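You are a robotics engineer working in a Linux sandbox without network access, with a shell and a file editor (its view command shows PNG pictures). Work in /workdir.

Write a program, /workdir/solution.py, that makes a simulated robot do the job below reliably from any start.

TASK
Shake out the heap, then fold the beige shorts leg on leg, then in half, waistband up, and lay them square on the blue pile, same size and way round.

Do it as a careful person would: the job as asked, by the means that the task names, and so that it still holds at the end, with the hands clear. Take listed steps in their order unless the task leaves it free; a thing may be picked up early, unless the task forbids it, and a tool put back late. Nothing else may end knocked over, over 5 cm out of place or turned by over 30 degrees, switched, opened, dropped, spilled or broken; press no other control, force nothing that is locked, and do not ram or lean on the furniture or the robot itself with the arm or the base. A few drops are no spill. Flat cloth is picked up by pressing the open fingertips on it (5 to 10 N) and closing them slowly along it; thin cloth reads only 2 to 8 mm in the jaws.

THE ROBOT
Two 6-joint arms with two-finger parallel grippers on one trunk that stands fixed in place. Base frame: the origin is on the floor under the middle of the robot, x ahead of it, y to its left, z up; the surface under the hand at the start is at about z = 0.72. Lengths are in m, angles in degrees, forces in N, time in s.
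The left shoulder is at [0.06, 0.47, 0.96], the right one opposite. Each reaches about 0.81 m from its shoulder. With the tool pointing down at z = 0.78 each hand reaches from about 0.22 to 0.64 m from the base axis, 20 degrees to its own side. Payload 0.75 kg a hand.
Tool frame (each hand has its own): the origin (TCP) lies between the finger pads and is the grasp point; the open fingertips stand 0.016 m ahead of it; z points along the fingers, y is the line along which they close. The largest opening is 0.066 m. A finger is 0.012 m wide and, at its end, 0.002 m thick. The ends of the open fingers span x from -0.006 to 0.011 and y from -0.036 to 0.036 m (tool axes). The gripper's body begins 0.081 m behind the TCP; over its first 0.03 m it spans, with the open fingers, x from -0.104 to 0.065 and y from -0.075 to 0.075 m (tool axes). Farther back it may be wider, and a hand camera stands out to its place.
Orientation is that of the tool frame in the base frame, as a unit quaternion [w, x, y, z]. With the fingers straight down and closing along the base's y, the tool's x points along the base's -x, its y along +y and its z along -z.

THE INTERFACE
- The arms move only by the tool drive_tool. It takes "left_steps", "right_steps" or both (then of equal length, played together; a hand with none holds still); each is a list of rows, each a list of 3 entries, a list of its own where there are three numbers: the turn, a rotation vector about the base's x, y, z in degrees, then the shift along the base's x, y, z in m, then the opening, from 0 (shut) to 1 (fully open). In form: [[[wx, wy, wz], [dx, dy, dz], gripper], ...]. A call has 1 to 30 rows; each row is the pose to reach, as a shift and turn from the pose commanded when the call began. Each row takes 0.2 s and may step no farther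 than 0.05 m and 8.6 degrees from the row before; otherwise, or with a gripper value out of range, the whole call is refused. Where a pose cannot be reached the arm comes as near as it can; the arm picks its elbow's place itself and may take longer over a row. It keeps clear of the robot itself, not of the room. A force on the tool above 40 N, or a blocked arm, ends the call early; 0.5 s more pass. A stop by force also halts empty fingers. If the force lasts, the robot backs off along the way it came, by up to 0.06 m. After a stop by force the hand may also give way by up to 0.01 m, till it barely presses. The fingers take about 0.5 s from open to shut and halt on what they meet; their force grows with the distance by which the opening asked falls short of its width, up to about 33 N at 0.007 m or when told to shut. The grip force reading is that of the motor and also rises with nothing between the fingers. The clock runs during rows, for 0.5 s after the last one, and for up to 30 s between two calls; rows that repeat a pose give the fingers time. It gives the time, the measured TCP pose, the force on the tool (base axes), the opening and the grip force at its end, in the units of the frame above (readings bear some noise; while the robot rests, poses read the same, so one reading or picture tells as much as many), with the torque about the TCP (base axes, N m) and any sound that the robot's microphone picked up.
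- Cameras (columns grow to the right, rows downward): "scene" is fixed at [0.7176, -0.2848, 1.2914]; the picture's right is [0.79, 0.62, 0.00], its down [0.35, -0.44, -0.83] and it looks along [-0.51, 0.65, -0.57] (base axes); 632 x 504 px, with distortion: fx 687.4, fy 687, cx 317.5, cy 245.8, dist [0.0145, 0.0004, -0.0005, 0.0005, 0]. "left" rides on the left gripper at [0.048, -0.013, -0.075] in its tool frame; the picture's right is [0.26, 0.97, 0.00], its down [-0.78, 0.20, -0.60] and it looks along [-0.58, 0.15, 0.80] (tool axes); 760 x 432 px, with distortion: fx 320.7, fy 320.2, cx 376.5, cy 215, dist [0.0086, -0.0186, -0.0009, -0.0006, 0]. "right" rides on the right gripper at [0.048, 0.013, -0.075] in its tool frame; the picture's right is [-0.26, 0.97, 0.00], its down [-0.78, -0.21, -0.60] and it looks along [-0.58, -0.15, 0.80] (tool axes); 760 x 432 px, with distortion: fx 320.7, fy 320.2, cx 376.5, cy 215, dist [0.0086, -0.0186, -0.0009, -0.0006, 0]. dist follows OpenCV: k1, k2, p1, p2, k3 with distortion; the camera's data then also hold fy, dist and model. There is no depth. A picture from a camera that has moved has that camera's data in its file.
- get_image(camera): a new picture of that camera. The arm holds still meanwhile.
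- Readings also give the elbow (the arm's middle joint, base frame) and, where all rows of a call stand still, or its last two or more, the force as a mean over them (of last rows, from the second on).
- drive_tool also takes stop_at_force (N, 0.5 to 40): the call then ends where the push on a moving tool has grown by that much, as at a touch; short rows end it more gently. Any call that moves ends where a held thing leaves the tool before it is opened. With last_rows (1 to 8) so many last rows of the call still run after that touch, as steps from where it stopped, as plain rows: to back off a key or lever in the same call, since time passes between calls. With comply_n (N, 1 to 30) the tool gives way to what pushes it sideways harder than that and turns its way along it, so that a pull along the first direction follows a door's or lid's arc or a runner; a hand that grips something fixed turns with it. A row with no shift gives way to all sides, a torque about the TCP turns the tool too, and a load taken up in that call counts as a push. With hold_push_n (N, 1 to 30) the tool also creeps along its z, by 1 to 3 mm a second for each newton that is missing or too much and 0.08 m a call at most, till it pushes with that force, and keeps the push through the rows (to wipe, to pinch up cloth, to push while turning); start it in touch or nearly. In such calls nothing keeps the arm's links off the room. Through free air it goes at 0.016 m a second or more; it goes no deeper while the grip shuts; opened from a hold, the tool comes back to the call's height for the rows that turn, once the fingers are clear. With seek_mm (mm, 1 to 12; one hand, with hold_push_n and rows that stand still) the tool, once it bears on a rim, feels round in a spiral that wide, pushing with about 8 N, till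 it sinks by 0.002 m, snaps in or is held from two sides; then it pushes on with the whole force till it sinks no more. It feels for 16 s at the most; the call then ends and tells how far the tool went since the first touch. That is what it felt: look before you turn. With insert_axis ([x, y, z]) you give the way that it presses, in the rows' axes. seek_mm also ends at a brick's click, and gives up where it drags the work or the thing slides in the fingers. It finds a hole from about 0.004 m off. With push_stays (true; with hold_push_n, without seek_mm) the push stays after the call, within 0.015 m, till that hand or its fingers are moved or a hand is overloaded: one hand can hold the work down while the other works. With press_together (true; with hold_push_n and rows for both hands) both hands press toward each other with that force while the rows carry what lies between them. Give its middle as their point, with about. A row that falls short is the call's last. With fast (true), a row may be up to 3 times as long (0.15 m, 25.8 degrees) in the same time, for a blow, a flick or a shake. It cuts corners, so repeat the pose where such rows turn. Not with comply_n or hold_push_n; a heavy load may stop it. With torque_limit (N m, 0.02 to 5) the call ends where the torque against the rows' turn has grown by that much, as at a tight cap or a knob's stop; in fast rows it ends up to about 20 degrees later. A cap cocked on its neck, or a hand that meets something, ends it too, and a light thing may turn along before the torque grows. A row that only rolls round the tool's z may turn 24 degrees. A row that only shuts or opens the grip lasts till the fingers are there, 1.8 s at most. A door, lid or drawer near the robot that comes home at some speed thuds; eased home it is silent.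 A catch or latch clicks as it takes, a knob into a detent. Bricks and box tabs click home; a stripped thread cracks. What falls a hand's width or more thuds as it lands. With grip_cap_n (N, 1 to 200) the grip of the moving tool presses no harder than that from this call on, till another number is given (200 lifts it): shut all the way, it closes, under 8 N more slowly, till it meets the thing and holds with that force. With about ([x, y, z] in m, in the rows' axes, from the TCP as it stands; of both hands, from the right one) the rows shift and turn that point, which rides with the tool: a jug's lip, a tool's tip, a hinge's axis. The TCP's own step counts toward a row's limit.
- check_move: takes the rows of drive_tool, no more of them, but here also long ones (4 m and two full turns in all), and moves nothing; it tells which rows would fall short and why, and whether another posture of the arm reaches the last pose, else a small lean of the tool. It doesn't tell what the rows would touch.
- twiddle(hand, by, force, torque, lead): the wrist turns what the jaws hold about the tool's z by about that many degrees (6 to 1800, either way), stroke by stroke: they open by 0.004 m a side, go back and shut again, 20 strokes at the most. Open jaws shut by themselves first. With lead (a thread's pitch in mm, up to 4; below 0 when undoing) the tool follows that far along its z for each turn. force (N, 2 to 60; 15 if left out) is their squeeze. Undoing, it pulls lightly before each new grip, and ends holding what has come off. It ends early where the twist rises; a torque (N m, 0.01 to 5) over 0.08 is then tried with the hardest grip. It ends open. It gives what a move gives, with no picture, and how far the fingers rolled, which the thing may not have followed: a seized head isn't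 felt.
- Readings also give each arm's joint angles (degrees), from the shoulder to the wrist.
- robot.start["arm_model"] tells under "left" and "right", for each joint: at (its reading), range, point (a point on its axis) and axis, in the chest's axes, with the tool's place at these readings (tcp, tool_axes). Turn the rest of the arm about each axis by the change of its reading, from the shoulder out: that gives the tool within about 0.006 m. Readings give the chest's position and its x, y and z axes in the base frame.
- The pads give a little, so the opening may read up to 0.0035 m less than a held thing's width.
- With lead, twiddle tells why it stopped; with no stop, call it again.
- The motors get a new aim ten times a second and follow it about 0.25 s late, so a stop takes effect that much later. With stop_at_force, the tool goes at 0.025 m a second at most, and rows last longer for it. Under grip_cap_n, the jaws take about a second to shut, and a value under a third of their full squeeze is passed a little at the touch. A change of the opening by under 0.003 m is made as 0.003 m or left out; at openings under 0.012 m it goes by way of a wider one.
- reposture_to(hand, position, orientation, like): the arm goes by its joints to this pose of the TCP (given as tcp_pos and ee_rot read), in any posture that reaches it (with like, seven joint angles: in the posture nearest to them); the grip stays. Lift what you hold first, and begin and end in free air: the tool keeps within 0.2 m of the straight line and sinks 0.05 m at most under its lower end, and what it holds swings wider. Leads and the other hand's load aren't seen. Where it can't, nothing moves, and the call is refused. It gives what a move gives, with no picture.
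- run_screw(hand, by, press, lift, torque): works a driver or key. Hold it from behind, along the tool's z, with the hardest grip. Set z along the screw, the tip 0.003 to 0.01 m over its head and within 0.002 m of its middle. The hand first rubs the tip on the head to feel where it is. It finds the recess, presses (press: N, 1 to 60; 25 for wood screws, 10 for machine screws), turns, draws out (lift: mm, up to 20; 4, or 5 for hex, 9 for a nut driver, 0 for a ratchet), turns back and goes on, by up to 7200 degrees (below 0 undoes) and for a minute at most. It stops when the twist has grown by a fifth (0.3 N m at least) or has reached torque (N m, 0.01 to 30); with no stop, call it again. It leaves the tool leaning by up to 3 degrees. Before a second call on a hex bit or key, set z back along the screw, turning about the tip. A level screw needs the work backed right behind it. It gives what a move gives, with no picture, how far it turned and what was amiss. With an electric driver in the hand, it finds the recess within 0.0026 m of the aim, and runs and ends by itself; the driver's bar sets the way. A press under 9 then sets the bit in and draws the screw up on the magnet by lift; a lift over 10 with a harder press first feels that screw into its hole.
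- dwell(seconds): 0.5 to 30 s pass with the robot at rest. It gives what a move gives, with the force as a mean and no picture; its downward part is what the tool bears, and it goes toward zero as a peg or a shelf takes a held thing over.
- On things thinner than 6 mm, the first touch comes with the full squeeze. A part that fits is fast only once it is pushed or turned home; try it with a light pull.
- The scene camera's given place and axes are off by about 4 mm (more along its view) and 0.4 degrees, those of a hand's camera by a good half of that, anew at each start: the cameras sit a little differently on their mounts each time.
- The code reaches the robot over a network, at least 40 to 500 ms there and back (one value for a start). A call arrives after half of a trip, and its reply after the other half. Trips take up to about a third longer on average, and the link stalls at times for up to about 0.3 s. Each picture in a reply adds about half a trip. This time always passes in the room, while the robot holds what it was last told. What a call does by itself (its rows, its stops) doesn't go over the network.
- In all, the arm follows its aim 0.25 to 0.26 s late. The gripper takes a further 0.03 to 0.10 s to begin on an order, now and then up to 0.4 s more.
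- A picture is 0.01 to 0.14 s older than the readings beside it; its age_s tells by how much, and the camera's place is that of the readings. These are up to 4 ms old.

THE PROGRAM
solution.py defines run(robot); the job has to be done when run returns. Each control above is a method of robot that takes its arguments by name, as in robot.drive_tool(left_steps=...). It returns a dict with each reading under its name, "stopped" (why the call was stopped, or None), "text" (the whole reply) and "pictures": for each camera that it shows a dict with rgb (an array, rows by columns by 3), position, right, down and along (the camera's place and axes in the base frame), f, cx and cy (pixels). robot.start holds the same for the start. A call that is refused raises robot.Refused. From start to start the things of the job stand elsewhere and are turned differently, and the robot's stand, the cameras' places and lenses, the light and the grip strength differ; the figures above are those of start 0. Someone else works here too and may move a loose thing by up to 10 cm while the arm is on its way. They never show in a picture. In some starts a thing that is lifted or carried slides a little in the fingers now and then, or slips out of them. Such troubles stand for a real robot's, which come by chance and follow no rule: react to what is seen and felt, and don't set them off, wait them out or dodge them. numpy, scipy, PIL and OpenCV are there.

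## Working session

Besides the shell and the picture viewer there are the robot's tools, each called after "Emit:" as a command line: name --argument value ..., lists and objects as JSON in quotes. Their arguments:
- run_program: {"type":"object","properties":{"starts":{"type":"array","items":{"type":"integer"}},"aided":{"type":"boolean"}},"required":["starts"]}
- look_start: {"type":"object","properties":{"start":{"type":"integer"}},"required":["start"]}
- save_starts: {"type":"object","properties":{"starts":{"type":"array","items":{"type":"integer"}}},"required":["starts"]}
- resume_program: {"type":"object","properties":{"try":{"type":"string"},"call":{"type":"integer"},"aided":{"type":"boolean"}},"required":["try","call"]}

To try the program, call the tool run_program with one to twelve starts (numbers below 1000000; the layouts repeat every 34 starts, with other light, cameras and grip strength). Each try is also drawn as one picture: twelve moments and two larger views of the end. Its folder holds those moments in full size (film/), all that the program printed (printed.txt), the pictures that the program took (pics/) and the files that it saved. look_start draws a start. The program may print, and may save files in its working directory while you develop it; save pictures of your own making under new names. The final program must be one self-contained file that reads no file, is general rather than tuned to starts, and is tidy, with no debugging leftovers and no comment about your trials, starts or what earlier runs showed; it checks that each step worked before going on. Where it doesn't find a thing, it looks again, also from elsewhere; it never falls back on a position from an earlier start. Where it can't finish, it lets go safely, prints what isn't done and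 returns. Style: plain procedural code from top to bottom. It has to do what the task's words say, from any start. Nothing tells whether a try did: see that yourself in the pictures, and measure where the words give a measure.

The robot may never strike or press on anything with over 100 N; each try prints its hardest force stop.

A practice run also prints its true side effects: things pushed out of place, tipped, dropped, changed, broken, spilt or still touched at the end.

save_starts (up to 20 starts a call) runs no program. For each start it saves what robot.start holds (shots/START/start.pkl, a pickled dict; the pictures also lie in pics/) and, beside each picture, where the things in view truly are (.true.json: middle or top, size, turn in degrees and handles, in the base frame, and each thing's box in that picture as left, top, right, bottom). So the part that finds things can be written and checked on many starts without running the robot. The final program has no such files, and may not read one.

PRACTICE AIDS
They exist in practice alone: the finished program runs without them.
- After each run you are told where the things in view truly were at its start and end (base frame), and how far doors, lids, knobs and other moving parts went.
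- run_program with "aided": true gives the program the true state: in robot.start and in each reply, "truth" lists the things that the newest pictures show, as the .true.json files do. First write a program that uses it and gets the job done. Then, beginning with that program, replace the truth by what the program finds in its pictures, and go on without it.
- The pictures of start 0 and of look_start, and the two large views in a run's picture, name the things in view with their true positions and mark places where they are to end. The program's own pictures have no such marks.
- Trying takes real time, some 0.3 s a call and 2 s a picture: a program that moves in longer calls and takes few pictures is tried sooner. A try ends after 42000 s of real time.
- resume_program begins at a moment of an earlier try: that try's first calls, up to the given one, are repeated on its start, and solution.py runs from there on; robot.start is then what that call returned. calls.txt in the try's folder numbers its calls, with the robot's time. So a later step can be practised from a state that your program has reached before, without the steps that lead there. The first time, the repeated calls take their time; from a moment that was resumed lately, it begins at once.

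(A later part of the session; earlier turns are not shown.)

```bash
cd /workdir/dev; ls; wc -l a_arm.py b_see.py c_find.py d_job.py; cat clean.sh build.sh
```

```text
a_arm.py
a_arm_018.py
a_arm_019.py
a_arm_020.py
a_arm_021.py
a_arm_022.py
a_arm_023.py
a_arm_025.py
a_arm_026.py
a_arm_027.py
a_arm_028.py
a_arm_029.py
a_arm_030.py
a_arm_031.py
a_arm_034.py
a_arm_035.py
a_arm_047.py
a_arm_049.py
a_arm_old.py
b_see.py
b_see_025.py
b_see_026.py
b_see_027.py
b_see_028.py
b_see_029.py
b_see_030.py
b_see_031.py
b_see_034.py
b_see_035.py
b_see_047.py
b_see_049.py
brief.py
build.sh
c_find.py
c_find_019.py
c_find_020.py
c_find_021.py
c_find_022.py
c_find_023.py
c_find_025.py
c_find_026.py
c_find_027.py
c_find_028.py
c_find_029.py
c_find_030.py
c_find_031.py
c_find_034.py
c_find_035.py
c_find_047.py
c_find_049.py
cal.py
chain.py
clean.sh
clean_035.py
d_job.py
d_job_012.py
d_job_014.py
d_job_017.py
d_job_018.py
d_job_019.py
d_job_020.py
d_job_021.py
d_job_022.py
d_job_023.py
d_job_024.py
d_job_025.py
d_job_026.py
d_job_027.py
d_job_028.py
d_job_029.py
d_job_030.py
d_job_031.py
d_job_034.py
d_job_035.py
d_job_047.py
d_job_049.py
devlib.py
e1.py
e10.py
e11.py
e12.py
e13.py
e14.py
e15.py
e16.py
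e17.py
e18.py
e19.py
e2.py
e20.py
e21.py
e22.py
e23.py
e24.py
e25.py
e26.py
e27.py
e28.py
e3.py
e33.py
e34.py
e35.py
e36.py
e36b.py
e37.py
e37b.py
e38.py
e38b.py
e39.py
e39b.py
e4.py
e40.py
e40b.py
e41.py
e41b.py
e42.py
e5.py
e6.py
e7.py
e8.py
e9.py
ed27.py
ed28.py
ed29.py
ed30.py
ed31.py
ed33.py
ed35.py
ed46.py
ed48.py
ed50.py
edit.py
ends035.txt
fitk.py
ids.py
lay.py
lg.sh
lib0.py
lib1.py
lib2.py
mkstate.py
mkstate2.py
mock.py
mock_v.py
show.py
states.py
t_34.py
t_arm.py
t_as.py
t_as2.py
t_b.py
t_b2.py
t_b3.py
t_base.py
t_bask.py
t_bl.py
t_blue.py
t_cal.py
t_cl.py
t_cl2.py
t_cl3.py
t_cl4.py
t_col.py
t_col2.py
t_col3.py
t_col4.py
t_corner.py
t_cw.py
t_db.py
t_dbl.py
t_dbl2.py
t_dbl3.py
t_end.py
t_f6.py
t_fan.py
t_fan2.py
t_fan4.py
t_fan5.py
t_fb.py
t_fc.py
t_fc2.py
t_ff.py
t_fin.py
t_fit.py
t_fl.py
t_fp.py
t_gap.py
t_gap2.py
t_h31.py
t_half.py
t_heap.py
t_heapc.py
t_hem.py
t_hov.py
t_hov2.py
t_ins.py
t_lb.py
t_lb2.py
t_lb3.py
t_legs.py
t_len.py
t_mf.py
t_mis.py
t_moved.py
t_n.py
t_one.py
t_pair.py
t_pass.py
t_pd.py
t_place.py
t_pr.py
t_pr2.py
t_prior.py
t_probe.py
t_q.py
t_rb.py
t_rel.py
t_rs.py
t_sc.py
t_seam.py
t_seam2.py
t_seam3.py
t_sec.py
t_shape.py
t_sim.py
t_sim2.py
t_sim3.py
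t_sim4.py
t_sim5.py
t_sim6.py
t_size.py
t_skid.py
t_slip.py
t_st.py
t_sym.py
t_tfit.py
t_thick.py
t_thin.py
t_tk.py
t_tm.py
t_tm2.py
t_top.py
t_tow.py
t_tr.py
t_trail.py
t_tv.py
t_tw.py
t_tw2.py
t_w.py
t_watch.py
t_wb.py
t_wb2.py
t_wdata.py
t_wfit.py
t_wr.py
t_x.py
t_y.py
t_y2.py
t_yaw.py
t_z.py
u.py
var.sh
widths.py
  261 a_arm.py
  276 b_see.py
  187 c_find.py
  855 d_job.py
 1579 total
#!/bin/bash
cd /workdir; cat dev/a_arm.py dev/b_see.py dev/c_find.py dev/d_job.py | grep -v '# DEV$' > ${1:-solution.py}; python3 -m py_compile ${1:-solution.py}
#!/bin/bash
cd /workdir; cat dev/a_arm.py dev/b_see.py dev/c_find.py dev/d_job.py dev/devlib.py dev/$1.py > solution.py; python3 -m py_compile solution.py
```

```bash
cd /workdir/dev; cat d_job.py | head -520
```

```text
# ---------------------------------------------------------------- looking

def picture(h):
    reply = S['robot'].get_image(camera=h)
    record(h, reply)  # DEV
    view = make_view(h, reply['pictures'][h])
    return settle(view) if 'board' in S['fit'] else view


def rest_way(h):
    p = np.array([0.33, 0.42 * SIDE[h], 1.08])
    return way(p, radial(h, p, 15, 60 * SIDE[h]), 1, 0.12, by_joints=True)


def look_way(h, xy, height, swing=0):
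    """Waypoint from which the hand's camera sees xy from above, between its fingers."""
    for lean_to in azimuth(h, xy) + SIDE[h] * np.arange(swing, -41, -10):
        for lean in range(47, 100, 4):
            tool = orient(lean_to + 155 * SIDE[h], lean, lean_to)
            ray = tool.apply([-0.78, 0.13 * SIDE[h], 0.62])
            p = at(xy, TABLE) + ray * height / ray[2] - tool.apply([0.048, -0.013 * SIDE[h], -0.075])
            if reachable(h, p, tool, 0.025):
                return way(p, tool, 1, 0.12, by_joints=True)
    note('NO LOOK', h, xy)  # DEV
    return rest_way(h)


def look(targets, height, swings=(0,), parked=()):
    """Pictures from above of each hand's target."""
    views = []
    for swing in swings:
        ways = {h: [look_way(h, xy, height, swing)] for h, xy in targets.items()}
        move({**ways, **{h: [rest_way(h)] for h in parked}}, hold=1)
        views += [picture(h) for h in targets]
    return views


def watch():
    """A picture of the pile and what lies beside it, from the right hand high on its own side."""
    wrist = at(SHOULDER['right'][:2] + 0.4 * towards(azimuth('right', S['pile'])), 1.38)
    tool = radial('right', wrist, 15 + np.degrees(np.arctan2(distance('right', S['pile']) - 0.53, 0.55)), -150)
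    if (tool * S['right'][1].inv()).magnitude() > np.radians(5):
        move({'right': [way(wrist + HAND * tool.apply(UP), tool, 1, 0.12, by_joints=True)]}, hold=1)
    return picture('right')


def survey():
    """Looks round, calibrates the cameras and finds table, pile, heap and basket."""
    views = [make_view(h, start) for h, start in S['robot'].start['pictures'].items()]
    for rise in (0.0, 0.1):
        for x, y, z, lean, twist in SURVEY_POSES:
            move({h: [way([x, y * SIDE[h], z + rise], radial(h, [x, y * SIDE[h]], lean, twist * SIDE[h]), 1, 0.1)]
                  for h in HANDS}, hold=1)
            views += [picture(h) for h in HANDS]
        table = guess_table(views)
        if table is None:
            continue
        S['fit']['table'] = table
        calibrate(views, (0.15, 0.08, 0.04))
        pile = find_pile(views)
        if pile is None:
            continue
        S['fit']['board'] = guess_board(views, fit_box(pile))
        calibrate(views, (0.04, 0.02))
        cloth, pile = find_cloth(views)[0], find_pile(views)
        if cloth is None or pile is None:
            continue
        S['pile'], S['middle'], S['basket'] = fit_box(pile), cells_of(cloth).mean(0), find_basket(views)
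        S['shape'] = seen_from(place_of(S['pile']), outline(pile))
        S['clutter'] = np.zeros(MAP_SHAPE, bool) if S['basket'] is None else box_mask(S['basket'], 0.008)
        S['near'] = np.sort(box_corners(S['fit']['table'])[:, 0])[:2].mean()
        note('survey', S['near'], S['basket'], S['pile'], S['fit']['left'][6:].round(1), S['fit']['right'][6:].round(1))  # DEV
        return True
    return False


# ---------------------------------------------------------------- handling cloth

def touch_point(xy, tool, level=TABLE):
    """Where the TCP is when the fingertips touch this level at xy."""
    axes = tool.as_matrix()
    tip = TIP_DEPTH * axes[:, 2]
    return at(xy - tip[:2], level - tip[2] - min(0.011 * axes[2, 0], -0.006 * axes[2, 0]))


def clears_clutter(p, tool):
    """Whether the gripper keeps off what else stands on the table."""
    body = p + tool.apply(GRIPPER)
    return not (sample(S['clutter'], body) & (body[:, 2] < TABLE + BASKET_HEIGHT + 0.005)).any()


def has_room(p, tool):
    """Whether the gripper and the wrist keep off the clutter and off the robot's own stand."""
    along = tool.apply(UP)[0]
    return p[0] - 0.07 * along > NEAREST and p[0] - 0.29 * along > NEAREST - 0.08 and clears_clutter(p, tool)


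def clears_left_arm(left, p, tool):
    """Whether the right gripper keeps to the right of the left arm in its pose left."""
    wrist = (left[0] - 0.27 * left[1].apply(UP))[:2]
    body = p + tool.apply([[0, 0, -HAND], [-0.085, 0, -0.11]])
    return seen_from(np.r_[wrist, azimuth('left', wrist)], body[:, :2])[:, 1].max() < -0.095


def pinch_tool(h, places, yaws, leeway=30, best_lean=0, left=None):
    """The tool with level fingertips and about the best lean that reaches the places, its pads about along one of yaws."""
    choices = [(abs(off) * 20 / max(leeway, 1) + abs(lean - best_lean) + 25 * rank, yaw + off, lean)
               for rank, yaw in enumerate(yaws) for off in range(-leeway, leeway + 1, 10) for lean in range(-36, 46, 4)]
    for _, yaw, lean in sorted(choices):
        tool = orient(yaw, lean, yaw if abs(wrap(yaw - azimuth(h, places[0]))) < 90 else yaw + 180)
        if all(has_room(p, tool) and reachable(h, p - 0.01 * UP, tool, 0.012) and (not left or clears_left_arm(left, p, tool))
               for p in (touch_point(xy, tool) for xy in places)):
            return tool
    return None


def edge_bite(h, point, outward, yaws, **limits):
    """A pinch over an edge: one finger pins the cloth, the other sweeps in from beside it."""
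    start = point + outward * (HALF_OPENING - BITE)
    places = [start, start - outward * SWEEP]
    return places + [pinch_tool(h, places, yaws, **limits)]


def ridge_bite(h, edge, outward, yaw, inset, offs=range(0, 91, 10), left=None):
    """A pinch of all layers next to an edge: both fingers stand on the cloth, with the pads as near yaw as the arm allows."""
    for off in offs:
        place = edge - outward * max(inset, MARGIN + HALF_OPENING * towards(off)[1])
        tool = pinch_tool(h, [place], [yaw - SIDE[h] * off], 0, left=left)
        if tool is not None:
            break
    return [place, place - 0.002 * outward, tool]


def corner_bite(h, corner, facing, depth, **limits):
    """A pinch across the tip of a corner."""
    inward = unit(sum(corner['edges']))
    place = corner['point'] + inward * (depth + corner['blunt'])
    return [place, place + 0.003 * inward, pinch_tool(h, [place], [heading(inward) + facing], 50, **limits)]


def holds(hands, least=0.0005, most=0.035):
    return all(least < S['reply'][h + '_width'] < most for h in hands)


def has_time():
    """Whether it is early enough to shake the shorts out once more."""
    return S['reply']['time_s'] < PATIENCE


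def press(touch):
    """Sinks the fingertips of each hand onto its touch point till they push on the cloth."""
    for h in touch:
        S['sent'][h] = reading(h)
    push = {'hold': 7, 'tries': 1, 'hold_push_n': PUSH, 'insert_axis': [0, 0, -1]}
    if not move({h: [way(touch[h] + 0.012 * UP, rows=2)] for h in touch}, **push):
        move({h: [way(rows=3)] for h in touch}, **push)
    report('press', touch)  # DEV
    for h in touch:
        S[h][0] = at(S[h][0], measured(h)[0][2] - 0.005)
        S['sent'][h] = with_errors(h, *S[h][:2], -1)


def pinch(bites, cloth=None, opening=1.0, trust=1.0, level=TABLE, firm=0.0):
    """Presses the open fingertips down and closes them; a bite is where they land, where they meet, and the tool."""
    if any(tool is None for _, _, tool in bites.values()):
        note('no tool', {h: b[0].round(3) for h, b in bites.items()})  # DEV
        return False
    S['facing'].update({h: 90 * np.sign(tool.apply([-1, 0, 0])[1]) for h, (_, _, tool) in bites.items()})
    touch = {h: touch_point(start - SKID * towards(azimuth(h, start)), tool, level) for h, (start, _, tool) in bites.items()}
    ways = {}
    for h, (_, _, tool) in bites.items():
        back = -tool.apply(UP) if cloth is not None and tool.apply([1, 0, 0])[2] < 0 else UP
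        above = way(touch[h] + 0.09 * back + 0.08 * UP, tool, 1, 0.11, by_joints=True)
        ways[h] = [above if turn == h else way() for turn in bites] + [way(touch[h] + 0.09 * back)]
    if not move(ways):
        return False
    tag('hover')  # DEV
    for h in bites if cloth is not None else ():
        shift = cloth_shift(picture(h), cloth, bites[h][0])
        if shift is None:
            return False
        touch[h][:2] += trust * shift
    move({h: [way(touch[h] + 0.055 * UP, grip=opening), way(touch[h] + 0.025 * UP)] for h in bites})
    report('low', bites)  # DEV
    press(touch)
    meet = {h: S[h][0] + at(end - start, 0) for h, (start, end, _) in bites.items()}
    if firm:
        move({h: [way(S[h][0] - firm * UP, rows=2)] for h in bites}, hold=1)
        report('firm', bites)  # DEV
    move({h: [way(meet[h] - firm * UP, grip=0.15, rows=5), way(meet[h] + (0.006 - firm) * UP, grip=0)] for h in bites},
         hold=1, grip_cap_n=200)
    report('shut', bites)  # DEV
    move({h: [way(meet[h] + 0.012 * UP, grip=0), way(rows=2), way(meet[h] + 0.05 * UP, rows=2)] for h in bites},
         grip_cap_n=SQUEEZE)
    report('lift', bites)  # DEV
    if not holds(bites, 0.0012):
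        release(bites)
        return False
    return True


def release(hands, away=np.zeros(2), rise=0.0):
    """Opens the fingers, and on leaving wipes what stood up between them down towards away."""
    ways = {}
    for h in hands:
        p, tool = S[h][:2]
        ways[h] = []
        for far, up, grip, rows in ((0.01, 0.002 + rise, 0.55, 3), (0.04, 0.01 + rise, 0.55, 3), (0.048, 0.05, 0.55, 2),
                                    (0.03, 0.13, 1, 2)):
            pose = np.maximum(p + at(far * away, up), [min(p[0], NEAREST + 0.01), -1, 0]), tool
            if not (reachable(h, *pose) and clears_clutter(*pose)):
                pose = carry(h, pose[0] + GRIP_DEPTH * tool.apply(UP), tool_yaw(h), lean=30)['pose'][:2]
            ways[h].append(way(*pose, grip, rows=rows))
    move(ways, grip_cap_n=200)


def set_back(hands, shift=np.zeros(2)):
    """Lowers what was just pinched onto the table again, and lets go."""
    move({h: [way(S[h][0] + at(shift, -0.035), rows=3)] for h in hands})
    release(hands)


def pinch_layers(bites, cloth, widths, firm=0.0):
    """Pinches, and again with a hand whose jaws read outside its widths; whether all read thick enough in the end."""
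    for attempt, depth in enumerate((0.0, 0.004, 0.011, 0.018)):
        amiss = {h: [point + depth * (not holds([h], widths[h][1])) * unit(end - start) for point in (start, end)] + [tool]
                 for h, (start, end, tool) in bites.items() if not holds([h], *widths[h][:1 if attempt == 3 else 2])}
        if not amiss:
            break
        held = [h for h in amiss if holds([h])]
        if held:
            set_back(held)
        pinch(amiss, cloth if len(amiss) == len(bites) else None, firm=firm)
    return all(holds([h], widths[h][0]) for h in bites)


def carry(h, tip, yaw, step=0.048, lean=0):
    """Waypoint that brings the fingertips to tip, or as far above it as the clutter asks for."""
    for rise in np.arange(0, 0.13, 0.01):
        p, tool = reach_pose(h, np.r_[max(tip[0], STAND), tip[1], tip[2] + rise], yaw, lean)
        if all(clears_clutter(p + at(0.02 * towards(angle), -0.012), tool) for angle in range(0, 360, 90)):
            break
    return way(p, tool, step=step)


def tool_yaw(h):
    """The yaw that the hand's tool would have if it stood upright, counted on from the arm's own heading."""
    _, _, z, w = (S[h][1] * DOWN.inv()).as_quat()
    return azimuth(h, S[h][0]) + wrap(2 * np.degrees(np.arctan2(z, w)) - azimuth(h, S[h][0]))


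def dangle(xy, z, step, twist=-80, swing=-30):
    """Waypoint for the left hand while the shorts hang from it."""
    return way(*reach_pose('left', at(xy, z), azimuth('left', xy) + twist, 42, swing), step=step, by_joints=True)


def shake(hands, times, hold=1):
    move({h: [way(S[h][0] - 0.1 * k * UP, step=0.12) for _ in range(times) for k in (1, 0)] for h in hands}, hold=hold)
    report('shake', hands)  # DEV
    return holds(hands)


def carry_between(span, stations):
    """Carries an edge between the hands; a station is its middle, its yaw, the row length and the tools' lean."""
    move({h: [carry(h, middle + at(SIDE[h] * span / 2 * towards(yaw + 90), 0), yaw + S['facing'][h], step, lean)
              for middle, yaw, step, lean in stations] for h in HANDS})
    return holds(HANDS)


def fling(lane):
    """Shakes the shorts by their waistband, swings them out along the lane and draws them back to its start."""
    far = max((s for s in np.arange(0.2, 0.42, 0.01)
               if all(distance(h, within(lane, (s, SIDE[h] * WAIST_SPAN / 2))) < FARTHEST for h in HANDS)), default=0.2)
    stroke = np.interp(far, (0.25, 0.33), (0.35, 0.3))
    track = [(far - stroke, 1.31, 0.08, 57), (far, 1.27, stroke / 2.9, 66), (far + 0.008, 1.265, 0.1, 66),
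             (far + 0.008, 1.16, 0.12, 63), (far - 0.03, 1.06, 0.12, 54), (0.13, 0.86, 0.07, 27), (0.03, 0.77, 0.045, 0),
             (0, TABLE + 0.012, 0.03, 0)]
    stations = [(at(within(lane, (s, 0)), z), lane[2], step, lean) for s, z, step, lean in track]
    if not (carry_between(WAIST_SPAN - 0.05, [([0.36, lane[1], 1.0], 0, 0.06, 30)])
            and carry_between(WAIST_SPAN, stations[:1]) and shake(HANDS, 3, 2)):
        return False
    note('fling', lane, float(far))  # DEV
    return carry_between(WAIST_SPAN, stations[1:])


def free_lane():
    """The place from which the table is free for the open shorts, between the pile and the basket."""
    pile, basket = box_corners(S['fit']['board'])[2, 1], cells_of(S['clutter'])[:, 1].max(initial=-1)
    return np.array([max(0.31, S['near'] + 0.08), min(pile - 0.225, np.clip(basket + 0.19, 0.03, 0.07)), 5])


def put_down():
    """Shakes out what the hands still hold and draws it down onto the table; marks the held point as the next to take."""
    lane, held = free_lane(), [h for h in HANDS if holds([h])]
    if len(held) == 2:
        span = np.linalg.norm(fingertip('left') - fingertip('right'))
        carry_between(span, [(at(within(lane, (0.12, 0)), 1.0), 0, 0.06, 33)])
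        release(['right'])
    for h in held[:1]:
        points = [at(within(lane, (s, -0.04)), TABLE + z) for s, z in CORNER_TRACK]
        move({OTHER[h]: [rest_way(OTHER[h])]})
        move({h: [carry(h, at(fingertip(h), max(fingertip(h)[2], 1.05)), tool_yaw(h)), carry(h, points[0], tool_yaw(h), 0.08)]})
        shake([h], 2)
        move({h: [carry(h, p, tool_yaw(h), 0.06) for p in points[1:]]})
        S['tip'], S['middle'] = (fingertip(h)[:2], -towards(lane[2])), within(lane, (0.16, 0))
        release([h], -towards(lane[2]))


# ---------------------------------------------------------------- making room

def mark_basket(place):
    S['basket'][[0, 1, 4]] = place
    S['clutter'] = box_mask(S['basket'], 0.008)


def see_basket():
    """Looks for the basket about where it was left; whether it was seen."""
    tag('basket')  # DEV
    guess, shape = place_of(S['basket']), box_corners(S['basket'] * [0, 0, 1, 1, 0])
    for height, swing in ((0.5, 0), (0.58, -20)):
        seen = basket_evidence(look({'right': guess[:2]}, height, (swing,), ['left']))
        place = best_fit(seen, shape, guess, guess[:2], 0.3, 60)
        note('basket', place, [TR.get('work basket', {}).get(k) for k in ('centre', 'yaw')])  # DEV
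        if seen[polygon_mask(within(place, shape))].mean() > 0.45:
            mark_basket(place)
            return True
    return False


def wall_pose(place):
    """The pose in which the right hand holds the near end of the basket's right wall when the basket is at place."""
    p = at(within(place, [0.05, 0] - S['basket'][2:4] / 2), TABLE + BASKET_HEIGHT - 0.014)
    tools = [orient(place[2], lean, place[2]) for lean in sorted(range(0, 57, 2), key=lambda lean: abs(lean - 32))]
    return p, next((tool for tool in tools if reachable('right', p, tool, 0.008)), tools[0])


def slide_basket(goal):
    """The right hand slides the basket by its wall to the place goal; whether it was then seen there."""
    aim = goal
    for _ in range(3):
        poses = [wall_pose(place) for place in np.linspace(place_of(S['basket']), aim, 5)]
        p, tool = poses[0]
        if move({'right': [way(p + 0.1 * UP, tool, 1, 0.11, by_joints=True), way(p + 0.05 * UP), way(p, rows=2)]}, tries=1):
            move({'right': [way(grip=0, rows=4)]}, hold=1, grip_cap_n=WALL_GRIP)
        held = holds(['right'])
        if held:
            move({'right': [way(*pose, step=0.03) for pose in poses[1:]]})
            mark_basket(goal)
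        p, tool = S['right'][:2]
        move({'right': [way(grip=0.7, rows=3), way(p + 0.06 * (UP - tool.apply(UP)), rows=3)]}, grip_cap_n=200)
        if not see_basket():
            return False
        miss = goal - place_of(S['basket'])
        if np.linalg.norm(miss[:2]) < 0.025 and abs(miss[2]) < 12:
            return True
        aim = aim + held * np.clip(miss, -0.025, 0.025)
    return False


def far_corner():
    """The place in the table's far right corner where the basket is out of the way."""
    table = S['fit']['table']
    return np.r_[within(place_of(table), ((table - S['basket'])[2:4] / 2 - 0.012) * [1, -1]), table[4]]


# ---------------------------------------------------------------- shaking out

def see_heap(attempt):
    """Where the cloth lies and where the table is bare: from close by at a marked corner or the heap, else by both hands."""
    if attempt < 3:
        near = S['tip'][0] - 0.05 * S['tip'][1] if S['tip'] else S['middle']
        return find_cloth(look({'left': near}, 0.42 + 0.04 * attempt, (0, SWING), ['right']))
    views = look({h: S['middle'] + [0.01, 0.16 * SIDE[h]] for h in HANDS}, 0.52 + 0.02 * attempt)
    move({h: [rest_way(h)] for h in HANDS})
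    return find_cloth(views)


def likely_corners(cloth, bare):
    """The corners of the cloth, the likeliest ends of the waistband first: one at the mark, then the sharpest."""
    corners = sorted(find_corners(cloth, bare), key=roundness)
    if not S['tip']:
        return corners
    marked = [c for c in corners if np.linalg.norm(c['point'] - S['tip'][0]) < 0.06 and sum(c['edges']) @ S['tip'][1] < 0]
    return marked + find_tip(cloth, *S['tip']) + corners


def draw_out(h, corner):
    """Lays a corner that was pinched together with other cloth down farther out, and marks it."""
    outward = -unit(sum(corner['edges']))
    S['tip'] = corner['point'] + 0.03 * outward, outward
    set_back([h], 0.03 * outward)


def take_first_corner():
    """The left hand pinches an end of the waistband; the right one fetches it if it is out of reach."""
    for attempt in range(5):
        tag('heap')  # DEV
        cloth, bare = see_heap(attempt)
        if cloth is None:
            continue
        S['middle'], corners = cells_of(cloth).mean(0), likely_corners(cloth, bare)
        dev_corner(corners, (2, 3))  # DEV
        choices = ((h, corner, corner_bite(h, corner, facing, 0.016)) for corner in corners[:4]
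                   for h, facing in (('left', 180), ('right', 0), ('right', 180)))
        h, corner, bite = next((choice for choice in choices if choice[2][2] is not None), (None,) * 3)
        if not (bite and pinch({h: bite}, cloth, 0.72, 0)):
            S['tip'] = S['tip'] if attempt < 2 else None
        elif h == 'right':
            put_down()
        elif attempt >= 2 or holds([h], most=ONE_CORNER[h]):
            return True
        else:
            draw_out(h, corner)
    return False


def far_corners(cloth, bare, goal, small_too):
    """The corners near goal that may end the waistband whose other end the left hand holds, the likeliest first."""
    held = fingertip('left')
    return [corner for size in (7, 4)[:1 + small_too] for corner in sorted(find_corners(cloth, bare, size), key=roundness)
            if 0.25 < np.linalg.norm(at(corner['point'], TABLE) - held) < 0.345
            and max(edge @ unit(held[:2] - corner['point']) for edge in corner['edges']) > 0.3
            and np.linalg.norm(corner['point'] - goal) < 0.13 and roundness(corner) < 8]


def pinch_far_corner(goal, stage):
    """The right hand looks for the waistband's far end near goal and pinches it, once more if it reads too thick."""
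    aim, height = ((0.02, -0.11), 0.43) if stage else ((-0.01, -0.075), 0.4)
    S['tip'] = None
    for attempt in range(3):
        tag('fan%d' % stage)  # DEV
        cloth, bare = find_cloth(look({'right': goal + aim}, height))
        corners = [] if cloth is None else likely_corners(cloth, bare) if S['tip'] else far_corners(cloth, bare, goal, stage > 1)
        if corners: note('FOUND'); dev_corner(corners[:1], (2, 3), None, fingertip('left'))  # DEV
        if not (corners and pinch({'right': corner_bite('right', corners[0], 0, 0.018, best_lean=28)}, cloth, 0.72)):
            break
        if attempt == 2 or holds(['right'], most=ONE_CORNER['right']):
            break
        draw_out('right', corners[0])
    S['tip'] = None
    return holds(['right'])


def take_second_corner():
    """Shakes the shorts from the left hand, lays them out in a curve and peels them back to pinch the waistband's far end."""
    goal = np.array([max(0.33, S['near'] + 0.14), min(0.05, box_corners(S['fit']['board'])[:, 1].min() - 0.24)])
    shear, over_pile = np.array([[1, (0.05 - goal[1]) / 0.55], [0, 1]]), PILE_HEIGHT * (goal[1] < 0.05)
    here, twist = S['left'][0], -inverse('left', *S['left'][:2])[0][5]
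    S['tip'], S['middle'] = None, goal + [0.1, 0.08] @ shear
    top = dangle(goal + [0.055, 0.05] @ shear, 1.41 + over_pile, 0.08)
    move({'left': [dangle(here[:2], here[2] + 0.1, 0.05, twist, 0), top], 'right': [way(), rest_way('right')]})
    if not shake(['left'], 2):
        return False
    move({'left': [dangle(goal + offset @ shear, z + share * over_pile, step) for offset, z, share, step in FAN_TRACK]})
    for stage, offset in enumerate(PEELING):
        move({'left': [dangle(goal + offset @ shear, 0.875, 0.04)]})
        if not holds(['left']):
            break
        if pinch_far_corner(goal, stage):
            S['facing'] = {'left': 90, 'right': 90}
            return holds(HANDS)
    return False


def lay_flat(unroll):
    """Flings the shorts out and lets go; the right hand may first draw them on to unroll. Gives the waistband's ends."""
    lane = free_lane()
    S['middle'] = within(lane, (0.1, 0))
    if not fling(lane):
        return None
    ends = np.array([fingertip(h)[:2] + [-0.03, INSET * SIDE[h]] for h in HANDS])
    if not unroll:
        release(HANDS, BACK)
        return ends
    drag = 0.05 * towards(lane[2] - 90)
    release(['left'], BACK)
    move({'right': [way(S['right'][0] + at(drag, 0.006), rows=4)]})
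    release(['right'], BACK)
    return ends + 0.7 * drag


def coverage(bare, left, right):
    """The share of the table that is covered, of what open shorts would cover behind a waistband with these ends."""
    shape = [(0.0, 0.18), (0.2, 0.24), (0.4, 0.24), (0.4, -0.24), (0.2, -0.24), (0.0, -0.18)]
    return 1 - bare[polygon_mask(within(np.r_[(left + right) / 2, heading(left - right) - 90], shape))].mean()


def shake_out():
    """From the heap to shorts that lie open with their waistband towards the robot; gives them and their centre line."""
    if not (take_first_corner() and any(take_second_corner() for _ in range(2) if holds(['left']))):
        return None
    ends = lay_flat(True)
    for attempt, (least_cover, least_width) in enumerate(((1.0, 1.0), (0.9, 0.368), (0.89, 0.362), (0.87, 0.355))):
        if ends is None:
            break
        tag('flat')  # DEV
        cloth, bare = find_cloth(look({h: S['middle'] + [0.01, 0.16 * SIDE[h]] for h in HANDS}, 0.58))
        if cloth is None:
            break
        left, right = ends = waist_ends(cloth, *ends)
        width, across, down = np.linalg.norm(left - right), unit(left - right), towards(heading(left - right) - 90)
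        waist, covered = edge_point(cloth, (left + right) / 2, -down), coverage(bare, left, right)
        length = (edge_point(cloth, waist + (RISE + LEG) * down, down, 0.07) - waist) @ down
        note('flat', left, right, float(width), float(covered)); truth('flat'); note('centre', waist, float(length))  # DEV
        S['tip'] = left, unit(across - down)
        if length > 0.42 and covered > least_cover and least_width < width < 0.395:
            return cloth, waist, down, length
        if attempt == 3 or covered < 0.8 or width > 0.4 or attempt and length < 0.42:
            break
        bites = {h: edge_bite(h, end - SIDE[h] * across * INSET, -down, [heading(-SIDE[h] * across)]) for h, end in zip(HANDS, ends)}
        if pinch(bites, cloth):
            ends = lay_flat(attempt and width < 0.362)
    return None


# ---------------------------------------------------------------- folding

def free_table(overlap):
```

```bash
cd /workdir/dev; sed -n 520,860p d_job.py
```

```text
def free_table(overlap):
    """How far each cell lies from the table's edge, the basket and the board, whose rim may be overlapped."""
    return depth_in(box_mask(S['fit']['table']) & ~S['clutter'] & ~box_mask(S['fit']['board'], -overlap))


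def clearance(room, place, corners):
    """The least room along the outline with these corners at a place."""
    return sample(room, within(place, np.linspace(corners, np.roll(corners, 1, 0), 6))).min()


def doubled_place():
    """Where the doubled shorts are to lie: as near as there is room to where both hands reach their fold line best."""
    room = free_table(0.04)

    def cost(place):
        return (((place - HANDIEST) / [0.03, 0.04, 6]) ** 2).sum() + 3 * np.exp(-clearance(room, place, DOUBLED * [1, 1.1]) / 0.02)

    return min((np.array([x, y, turn]) for x in np.arange(0.56, 0.63, 0.01) for y in np.arange(-0.04, 0.2, 0.01)
                for turn in range(85, 110, 3)), key=cost)


def folded_place():
    """Where the corner between both folds is to lie so that the shorts trail from there square onto the pile."""
    room, goal, final = free_table(0.01), box_corners(S['pile'])[1], S['pile'][4]

    def cost(place):
        length = np.linalg.norm(goal - place[:2])
        steer = 0.19 * (final - place[2]) / length
        astray = wrap(heading(goal - place[:2]) - (final + place[2]) / 2 - 123 - steer)
        far_left, far_right, near_right = within(place, [(0.335, -0.02), (0.335, -0.25), (0, -0.25)])
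        margins = np.r_[clearance(room, place, [(0, 0), (0.34, 0), (0.34, -0.2), (0.26, -0.31), (0, -0.3)]),
                        near_right[0] - NEAREST, 0.77 - distance('left', far_left), 0.77 - distance('right', far_right)]
        return np.exp(-margins / 0.02).sum() + (steer / 25) ** 2 + (astray / 12) ** 2 + length

    return min((np.array([x, y, turn]) for x in np.arange(0.28, 0.52, 0.015) for y in np.arange(0.04, 0.46, 0.015)
                for turn in range(-45, 11, 5)), key=cost)


def hang_and_lay(span, track, lane, lean):
    """Lifts the line between the hands till both halves hang from it, then lays them down along the lane to its start."""
    tips = [fingertip(h)[:2] for h in HANDS]
    here = np.r_[np.mean(tips, 0), heading(tips[0] - tips[1]) - 90]
    S['facing'] = {h: tool_yaw(h) - here[2] for h in HANDS}
    turning = np.linspace(here, np.r_[within(lane, (0.2 * np.sign(track[0][0]), 0)), lane[2]], 5)
    rising = [(at(turning[1], 0.97), turning[1, 2], 0.05, lean)] + [(at(p, 1.17), p[2], 0.07, 0) for p in turning[2:]]
    if not (carry_between(span, rising) and shake(HANDS, 2, 2)):
        return False
    report('hung'); note('span', float(span), float(np.linalg.norm(fingertip('left') - fingertip('right'))))  # DEV
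    scale = min(1, (within(lane, (0, span / 2))[0] - STAND) / max(-min(track)[0] * towards(lane[2])[0], CELL))
    return carry_between(span, [(at(within(lane, (scale * s, 0)), TABLE + z), lane[2], step, lean) for s, z, step in track])


def take_inseams(waist, down):
    """The right hand draws the waistband up till the left one can pinch both legs; gives how far from their hems it did."""
    across = towards(heading(down) + 90)
    for x, height in PULLS:
        tag('gap%d' % PULLS.index((x, height)))  # DEV
        top = waist + (x - waist[0]) * down
        hem = top + np.sqrt((RISE + LEG - 0.06) ** 2 - height ** 2) * down
        move({'right': [carry('right', at(xy, TABLE + height), tool_yaw('right'), 0.035) for xy in ((S['right'][0][:2] + top) / 2, top)]})
        report('pull', ['right'])  # DEV
        if not holds(['right']):
            break
        views = look({'left': hem - 0.027 * down}, 0.41, (10,))
        cloth, bare = find_cloth(views)
        if cloth is None:
            continue
        seam = find_inseam(views[0], edge_point(cloth, hem, down, 0.07), down)
        ends = np.array([edge_point(cloth, seam + side * across, down) for side in (0.04, -0.04)])
        inset = HEM + np.ptp(ends @ down) / 2
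        line = ends.mean(0) - inset * down + np.outer(np.arange(-0.04, 0.041, CELL), across)
        gap = line[sample(bare, line)]
        middle = (gap if len(gap) else line).mean(0)
        note('inseams', ends.mean(0), float(height), seam, middle, len(gap) * CELL, 'hem', seen_from(np.r_[hem, heading(down)], middle))  # DEV
        if len(gap) * CELL > WIDEST_GAP:
            continue
        if pinch({'left': [middle, middle - 0.002 * down, pinch_tool('left', [middle], [heading(down)], 20)]}):
            if holds(['left'], BOTH_HEMS, BULKY if (x, height) in PULLS[:2] else 0.035):
                return inset + np.ptp(ends @ down) / 4
            set_back(['left'])
    return None


def fold_legs(cloth, waist, down, length):
    """Takes the shorts up by their centre line, so that leg falls on leg, and lays them down; gives where."""
    bite = ridge_bite('right', waist + 0.006 * towards(heading(down) + 90), -down, heading(down), 0.042)
    if not pinch_layers({'right': bite}, cloth, {'right': (WHOLE_BAND, BULKY)}):
        return None
    length -= (fingertip('right')[:2] - waist) @ down
    inset = take_inseams(waist, down)
    if inset is None:
        return None
    span, place = length - inset, doubled_place()
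    lane = np.r_[within(place, (LEG - inset - span / 2 - 0.007, 0.044)), place[2] - 90]
    if not hang_and_lay(span + SLACK, LEG_TRACK, lane, 0):
        return None
    report('laid'); note('place', place)  # DEV
    S['tip'], S['middle'] = (within(place, DOUBLED[-1]), towards(place[2] + 135)), within(place, (-0.06, 0.14))
    release(HANDS, towards(place[2] - 90), 0.004)
    return place


def fold_bites(ends, place):
    """The bites at both ends of the fold line; the left hand turns aside so that the right one has its pads along it."""
    across, yaw = towards(place[2] + 90), place[2] - 90
    inset = np.clip((ends[1] - ends[0]) @ across - 0.205, 0.046, 0.068)
    inners = [ridge_bite('left', ends[0], -across, yaw, MARGIN, [off]) for off in range(0, 57, 8)]
    for offs in ((0, 10), (20,), (30,), range(40, 91, 10)):
        for inner in (bite for bite in inners if bite[2] is not None):
            left = touch_point(inner[0] + 0.012 * across, inner[2]), inner[2]
            outer = ridge_bite('right', ends[1], across, yaw, inset, offs, left)
            if outer[2] is not None:
                dev_bites(inner, outer)  # DEV
                return {'left': inner, 'right': outer}
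    return None


def take_fold_line(planned):
    """The hands pinch all layers at both ends of the line that halves the doubled shorts, if these lie neatly."""
    for attempt in range(2):
        tag('doubled')  # DEV
        cloth, _ = find_cloth(look(dict(zip(HANDS, within(planned, [(0.09, 0.19), (-0.26, 0.15)]))), 0.55 + 0.04 * attempt))
        if cloth is None:
            continue
        place = fold_corner(cloth & ~S['clutter'], planned)
        ends = [edge_point(cloth, within(place, end), towards(place[2] + side))
                for end, side in (((-SLANT, 0), -90), ((SLANT, 0.27), 90))]
        note('doubled', place, seen_from(place, ends), 'true', seen_from(place, np.array(dev_corners())[:, :2]))  # DEV
        note('misfit', float(doubled_misfit(cloth, place)))  # DEV
        bites = fold_bites(ends, place)
        if bites is None or doubled_misfit(cloth, place) > CRUMPLED and has_time():
            return False
        if pinch_layers(bites, cloth, BOTH_LEGS, FIRM) or holds(HANDS):
            return True
        for h in HANDS:
            if holds([h]):
                set_back([h])
    return False


def lay_in_half():
    """Lets the shorts fall in half from the fold line between the hands, and lays them down, waistband on top; gives where."""
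    span, place = np.linalg.norm(fingertip('left') - fingertip('right')), folded_place()
    if not hang_and_lay(span + SLACK / 2, HALF_TRACK, np.r_[within(place, (0, -0.135)), place[2]], 33):
        return None
    report('over'); note('place', place)  # DEV
    S['middle'] = within(place, (0.13, -0.14))
    release(['right'], towards(place[2] - 135), 0.004)
    return place


def see_folded(corner):
    """Where the folded shorts lie, whose corner the left hand holds, and whether their outline is about the pile's."""
    tag('folded')  # DEV
    hand = np.r_[fingertip('left')[:2], corner[2]]
    guess = np.r_[within(hand, S['pile'][2:4] * [0.5, -0.5] - [0.03, -0.04]), corner[2]]
    behind_hand = box_mask(np.r_[within(hand, (0, 0.1)), 0.28, 0.4, corner[2]])
    for height in (0.56, 0.62):
        views = look({'right': S['middle'] + [0.02, 0.03]}, height)
        cloth, place = find_cloth(views)[0], find_shape(views, guess, hand[:2], 1)
        if cloth is not None:
            note('folded', place, 'grip', seen_from(place, hand[:2]), misfit(cloth, within(place, S['shape']), behind_hand)); truth('folded')  # DEV
            return place, (misfit(cloth, within(place, S['shape']), behind_hand) < UNTIDY).all()
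    return guess, False


def fold_half(doubled):
    """Folds the doubled shorts in half; gives where they lie and whether they are neat."""
    corner = lay_in_half() if take_fold_line(doubled) else None
    return (None, False) if corner is None else see_folded(corner)


def abandon(place):
    """Lets go of untidily folded shorts where the left hand reaches their waistband's upper corner, and marks that."""
    S['tip'], shift = (within(place, (0.14, -0.045)), towards(place[2] - 35)), np.zeros(2)
    if distance('left', S['tip'][0]) > FARTHEST - 0.05:
        shift = 0.04 * towards(place[2] + 135)
        move({'left': [carry('left', fingertip('left') + at(shift, 0.005), tool_yaw('left'), 0.02)]})
    S['tip'] = S['tip'][0] + shift, S['tip'][1]
    release(['left'], towards(place[2] + 165), 0.004)


# ---------------------------------------------------------------- stacking

def see_pile():
    """Finds where the pile's top is now; whether it was seen."""
    tag('pile')  # DEV
    guess = place_of(S['pile'])
    for swing in (SWING / 2, 0, SWING):
        kind = top_view(look({'left': guess[:2]}, 0.58, (swing,), ['right'])[0], TABLE + PILE_HEIGHT - 0.005)
        seen = np.float32(np.isin(kind, (BLUE, GREY_BLUE))) - (kind == GREEN) - np.float32(0.8) * (kind == TAN)
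        place = best_fit(seen, S['shape'], guess, guess[:2], 0.3, 60)
        note('pile', place - guess, float(seen[polygon_mask(within(place, S['shape']))].mean()))  # DEV
        if seen[polygon_mask(within(place, S['shape']))].mean() > 0.4:
            S['pile'][[0, 1, 4]] = place
            S['fit']['board'][:2] += (place - guess)[:2]
            return True
    return False


def tow_path(lead, place, jerk=0):
    """Where to draw the point lead so that the cloth trails from place onto the pile: the places on the way, and the miss."""
    grip, goal = seen_from(place, lead), place_of(S['pile']) + SPRING_BACK - [0.00045 * S['pile'][4], 0, 0]
    arm, length = grip - HEAVIEST, np.linalg.norm((goal - place)[:2])
    trail = np.linalg.norm(arm) + 0.007 / np.linalg.norm(arm)
    goal[:2] -= np.interp(length, (0.055, 0.17), (0, RUN_IN)) * towards(goal[2] + 125)

    def follow(x):
        points, turns = [lead], [place[2] + jerk * min(x[0] / 0.2, 1)]
        for steer, drift in zip(np.interp(np.linspace(0, 5, 20), range(6), x[1:]), np.interp(np.linspace(x[0], 0, 20), *DRIFT)):
            points.append(points[-1] + x[0] / 20 * towards(turns[-1] + heading(arm) + steer))
            turns.append(turns[-1] + x[0] / 20 * (np.degrees(towards(steer)[1] / trail) + drift))
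        last = np.r_[within(np.r_[points[-1], turns[-1]], -grip), turns[-1]]
        return np.c_[points, turns], (last - goal) * [1, 1, 0.003]

    best = least_squares(lambda x: np.r_[follow(x)[1] / 0.003, x / [0.3, 60, 60, 60, 50, 35, 25]], np.r_[length + 0.01, [0] * 6],
                         bounds=([0] + [-60] * 6, [1.7 * length + 0.06] + [62] * 6), x_scale=[0.1] + [20] * 6, max_nfev=30)
    track, miss = follow(best.x)
    return track, np.linalg.norm(miss)


def tow(place):
    """Draws the folded shorts onto the pile by what the left hand holds, steering by the right hand's camera."""
    slope, grip = depth_in(box_mask(S['pile'])), seen_from(place, fingertip('left')[:2])
    yaw, lag = tool_yaw('left') - place[2], np.zeros(2)
    tag('carry')  # DEV
    for step, rows in enumerate((5, 5, 6, 7, 9, 13, 20)):
        lead = fingertip('left')[:2]
        track, miss = tow_path(lead, place, JERK * (step == 0))
        if np.linalg.norm(track[-1, :2] - lead) < 0.005 or not holds(['left']):
            break
        stops = track[rows:0:-max(1, int(0.035 / np.linalg.norm(track[1, :2] - lead)))][::-1]
        heights = TABLE + np.interp(sample(slope, stops), (-0.12, -0.06), (0.035, PILE_HEIGHT + LIFT))
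        move({'left': [carry('left', at(stop[:2] + lag, z), yaw + stop[2]) for stop, z in zip(stops, heights)]})
        hand = np.r_[fingertip('left')[:2], stops[-1, 2]]
        lag = np.clip(lag + (stops[-1] - hand)[:2], -0.012, 0.012)
        place = find_shape([watch()], np.r_[within(hand, -grip), hand[2]], hand[:2], 4, ROLL)
        note('towed', float(miss), 'aim', stops[-1], 'hand', fingertip('left'), 'seen', place, 'grip', seen_from(place, hand[:2]))  # DEV
    move({'left': [carry('left', at(fingertip('left')[:2] + lag, TABLE + PILE_HEIGHT + 0.024), yaw + place[2], 0.02)]})
    release(['left'], towards(place[2] + 165), 0.004)
    return place


def towing_bite(place, seen=None, least=0.04):
    """The left hand's pinch over the fold, as near the shorts' left edge as the pile's flank and the cloth seen there allow."""
    points = [within(place, S['pile'][2:4] * [-0.5, 0.5] - [0, inset]) for inset in least + np.arange(4) * 0.02]
    flank = box_mask(S['pile'], 0.04) & ~sample(box_mask(S['pile'], 0.04), place[:2])
    beside = within(place * [0, 0, 1], (0.02, 0.022))
    point = min(points, key=lambda point: 2 * sample(flank, point) + (seen is not None and sample(seen, point + beside) <= 0))
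    return edge_bite('left', point, -towards(place[2]), [place[2] + 90, place[2] - 90])


def pile_faults(views, seen):
    """What is amiss with the pile and the shorts on top of it, or None."""
    blue = np.all([top_view(view, TABLE + PILE_HEIGHT / 2) == BLUE for view in views], axis=0)
    beyond = -depth_in(box_mask(S['pile']))
    beige = morph((seen > 0) & (beyond < 0.1) & box_mask(S['fit']['table'], -0.04), cv2.MORPH_OPEN, 0.006)
    note('faults', float(beyond[beige].max(initial=-1)))  # DEV
    if blobs(blue & (beyond > 0.02) & (beyond < 0.12)):
        return 'the blue pile has shifted'
    if 0.036 < beyond[beige].max(initial=0) < 0.09:
        return 'the shorts lie on the pile, but they stick out over its edge'
    return None


def stack(place):
    """Brings the folded shorts square onto the pile; gives None when they lie there, else what is amiss."""
    bite, inset = towing_bite(place), 0.04
    lever, better = seen_from(place, [fingertip('left')[:2], bite[1]]) @ [-1, 1]
    if lever < min(LEVER, better - 0.02) and bite[2] is not None:
        note('REGRIP')  # DEV
        release(['left'], towards(place[2] + 165), 0.004)
    for attempt in range(5):
        if holds(['left']):
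            place, inset = tow(place), 0.04
        tag('end')  # DEV
        views = look({'left': place[:2]}, 0.56, (SWING, 0), ['right'])
        place = find_shape(views, place, place[:2], 0.3)
        level = TABLE + (PILE_HEIGHT + 0.01) * sample(box_mask(S['pile'], 0.035), towing_bite(place)[1])
        seen = cloth_evidence(views, level + 0.005)
        miss = np.abs(seen_from(place_of(S['pile']), within(place, S['shape'])) - S['shape']).max()
        note('stacked', place - place_of(S['pile']), float(miss), TR.get('folded blue shorts', {}).get('centre')); truth('end')  # DEV
        if miss < NEAT:
            return pile_faults(views, seen)
        bite = towing_bite(place, seen, inset)
        if attempt == 4 or tow_path(bite[1], place)[1] > 0.4 * miss:
            break
        pinch({'left': bite}, level=level)
        inset += 0.025
    return 'the folded shorts lie %.1f cm off the pile' % (100 * miss)


# ---------------------------------------------------------------- the job

def fold_and_stack():
    """Gives None when the shorts lie folded on the pile, else what is left undone."""
    while has_time():
        flat = shake_out()
        doubled = fold_legs(*flat) if flat else None
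        place, neat = fold_half(doubled) if doubled is not None and see_pile() else (None, False)
        if neat:
            return stack(place)
        if place is not None and not has_time():
            return stack(place) or 'the shorts lie on the pile, but they are not folded neatly'
        if place is not None:
            abandon(place)
        put_down()
    return 'the shorts could not be folded neatly, and they are not on the pile'


def do_job():
    """Gives a list of what is left undone."""
    if not survey():
        return ['the table, the pile or the heap was not found, so the shorts are neither folded nor stacked']
    if S['basket'] is None:
        return [fold_and_stack()]
    home = place_of(S['basket'])
    slide_basket(far_corner())
    undone = [fold_and_stack()]
    see_basket()
    if not slide_basket(home):
        undone.append('the basket was not seen back in its place')
    return undone


def run(robot):
    S.update(robot=robot, reply=robot.start, tip=None, facing={},
             fit={'scene': np.zeros(6), 'left': np.zeros(12), 'right': np.zeros(12)})
    S['sent'] = {h: reading(h) for h in HANDS}
    for h in HANDS:
        S[h] = measured(h) + [1.0]
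    dev_start()  # DEV
    undone = do_job()
    move({h: [rest_way(h)] for h in HANDS})
    for what in filter(None, undone):
        print('Not done: %s.' % what)
```

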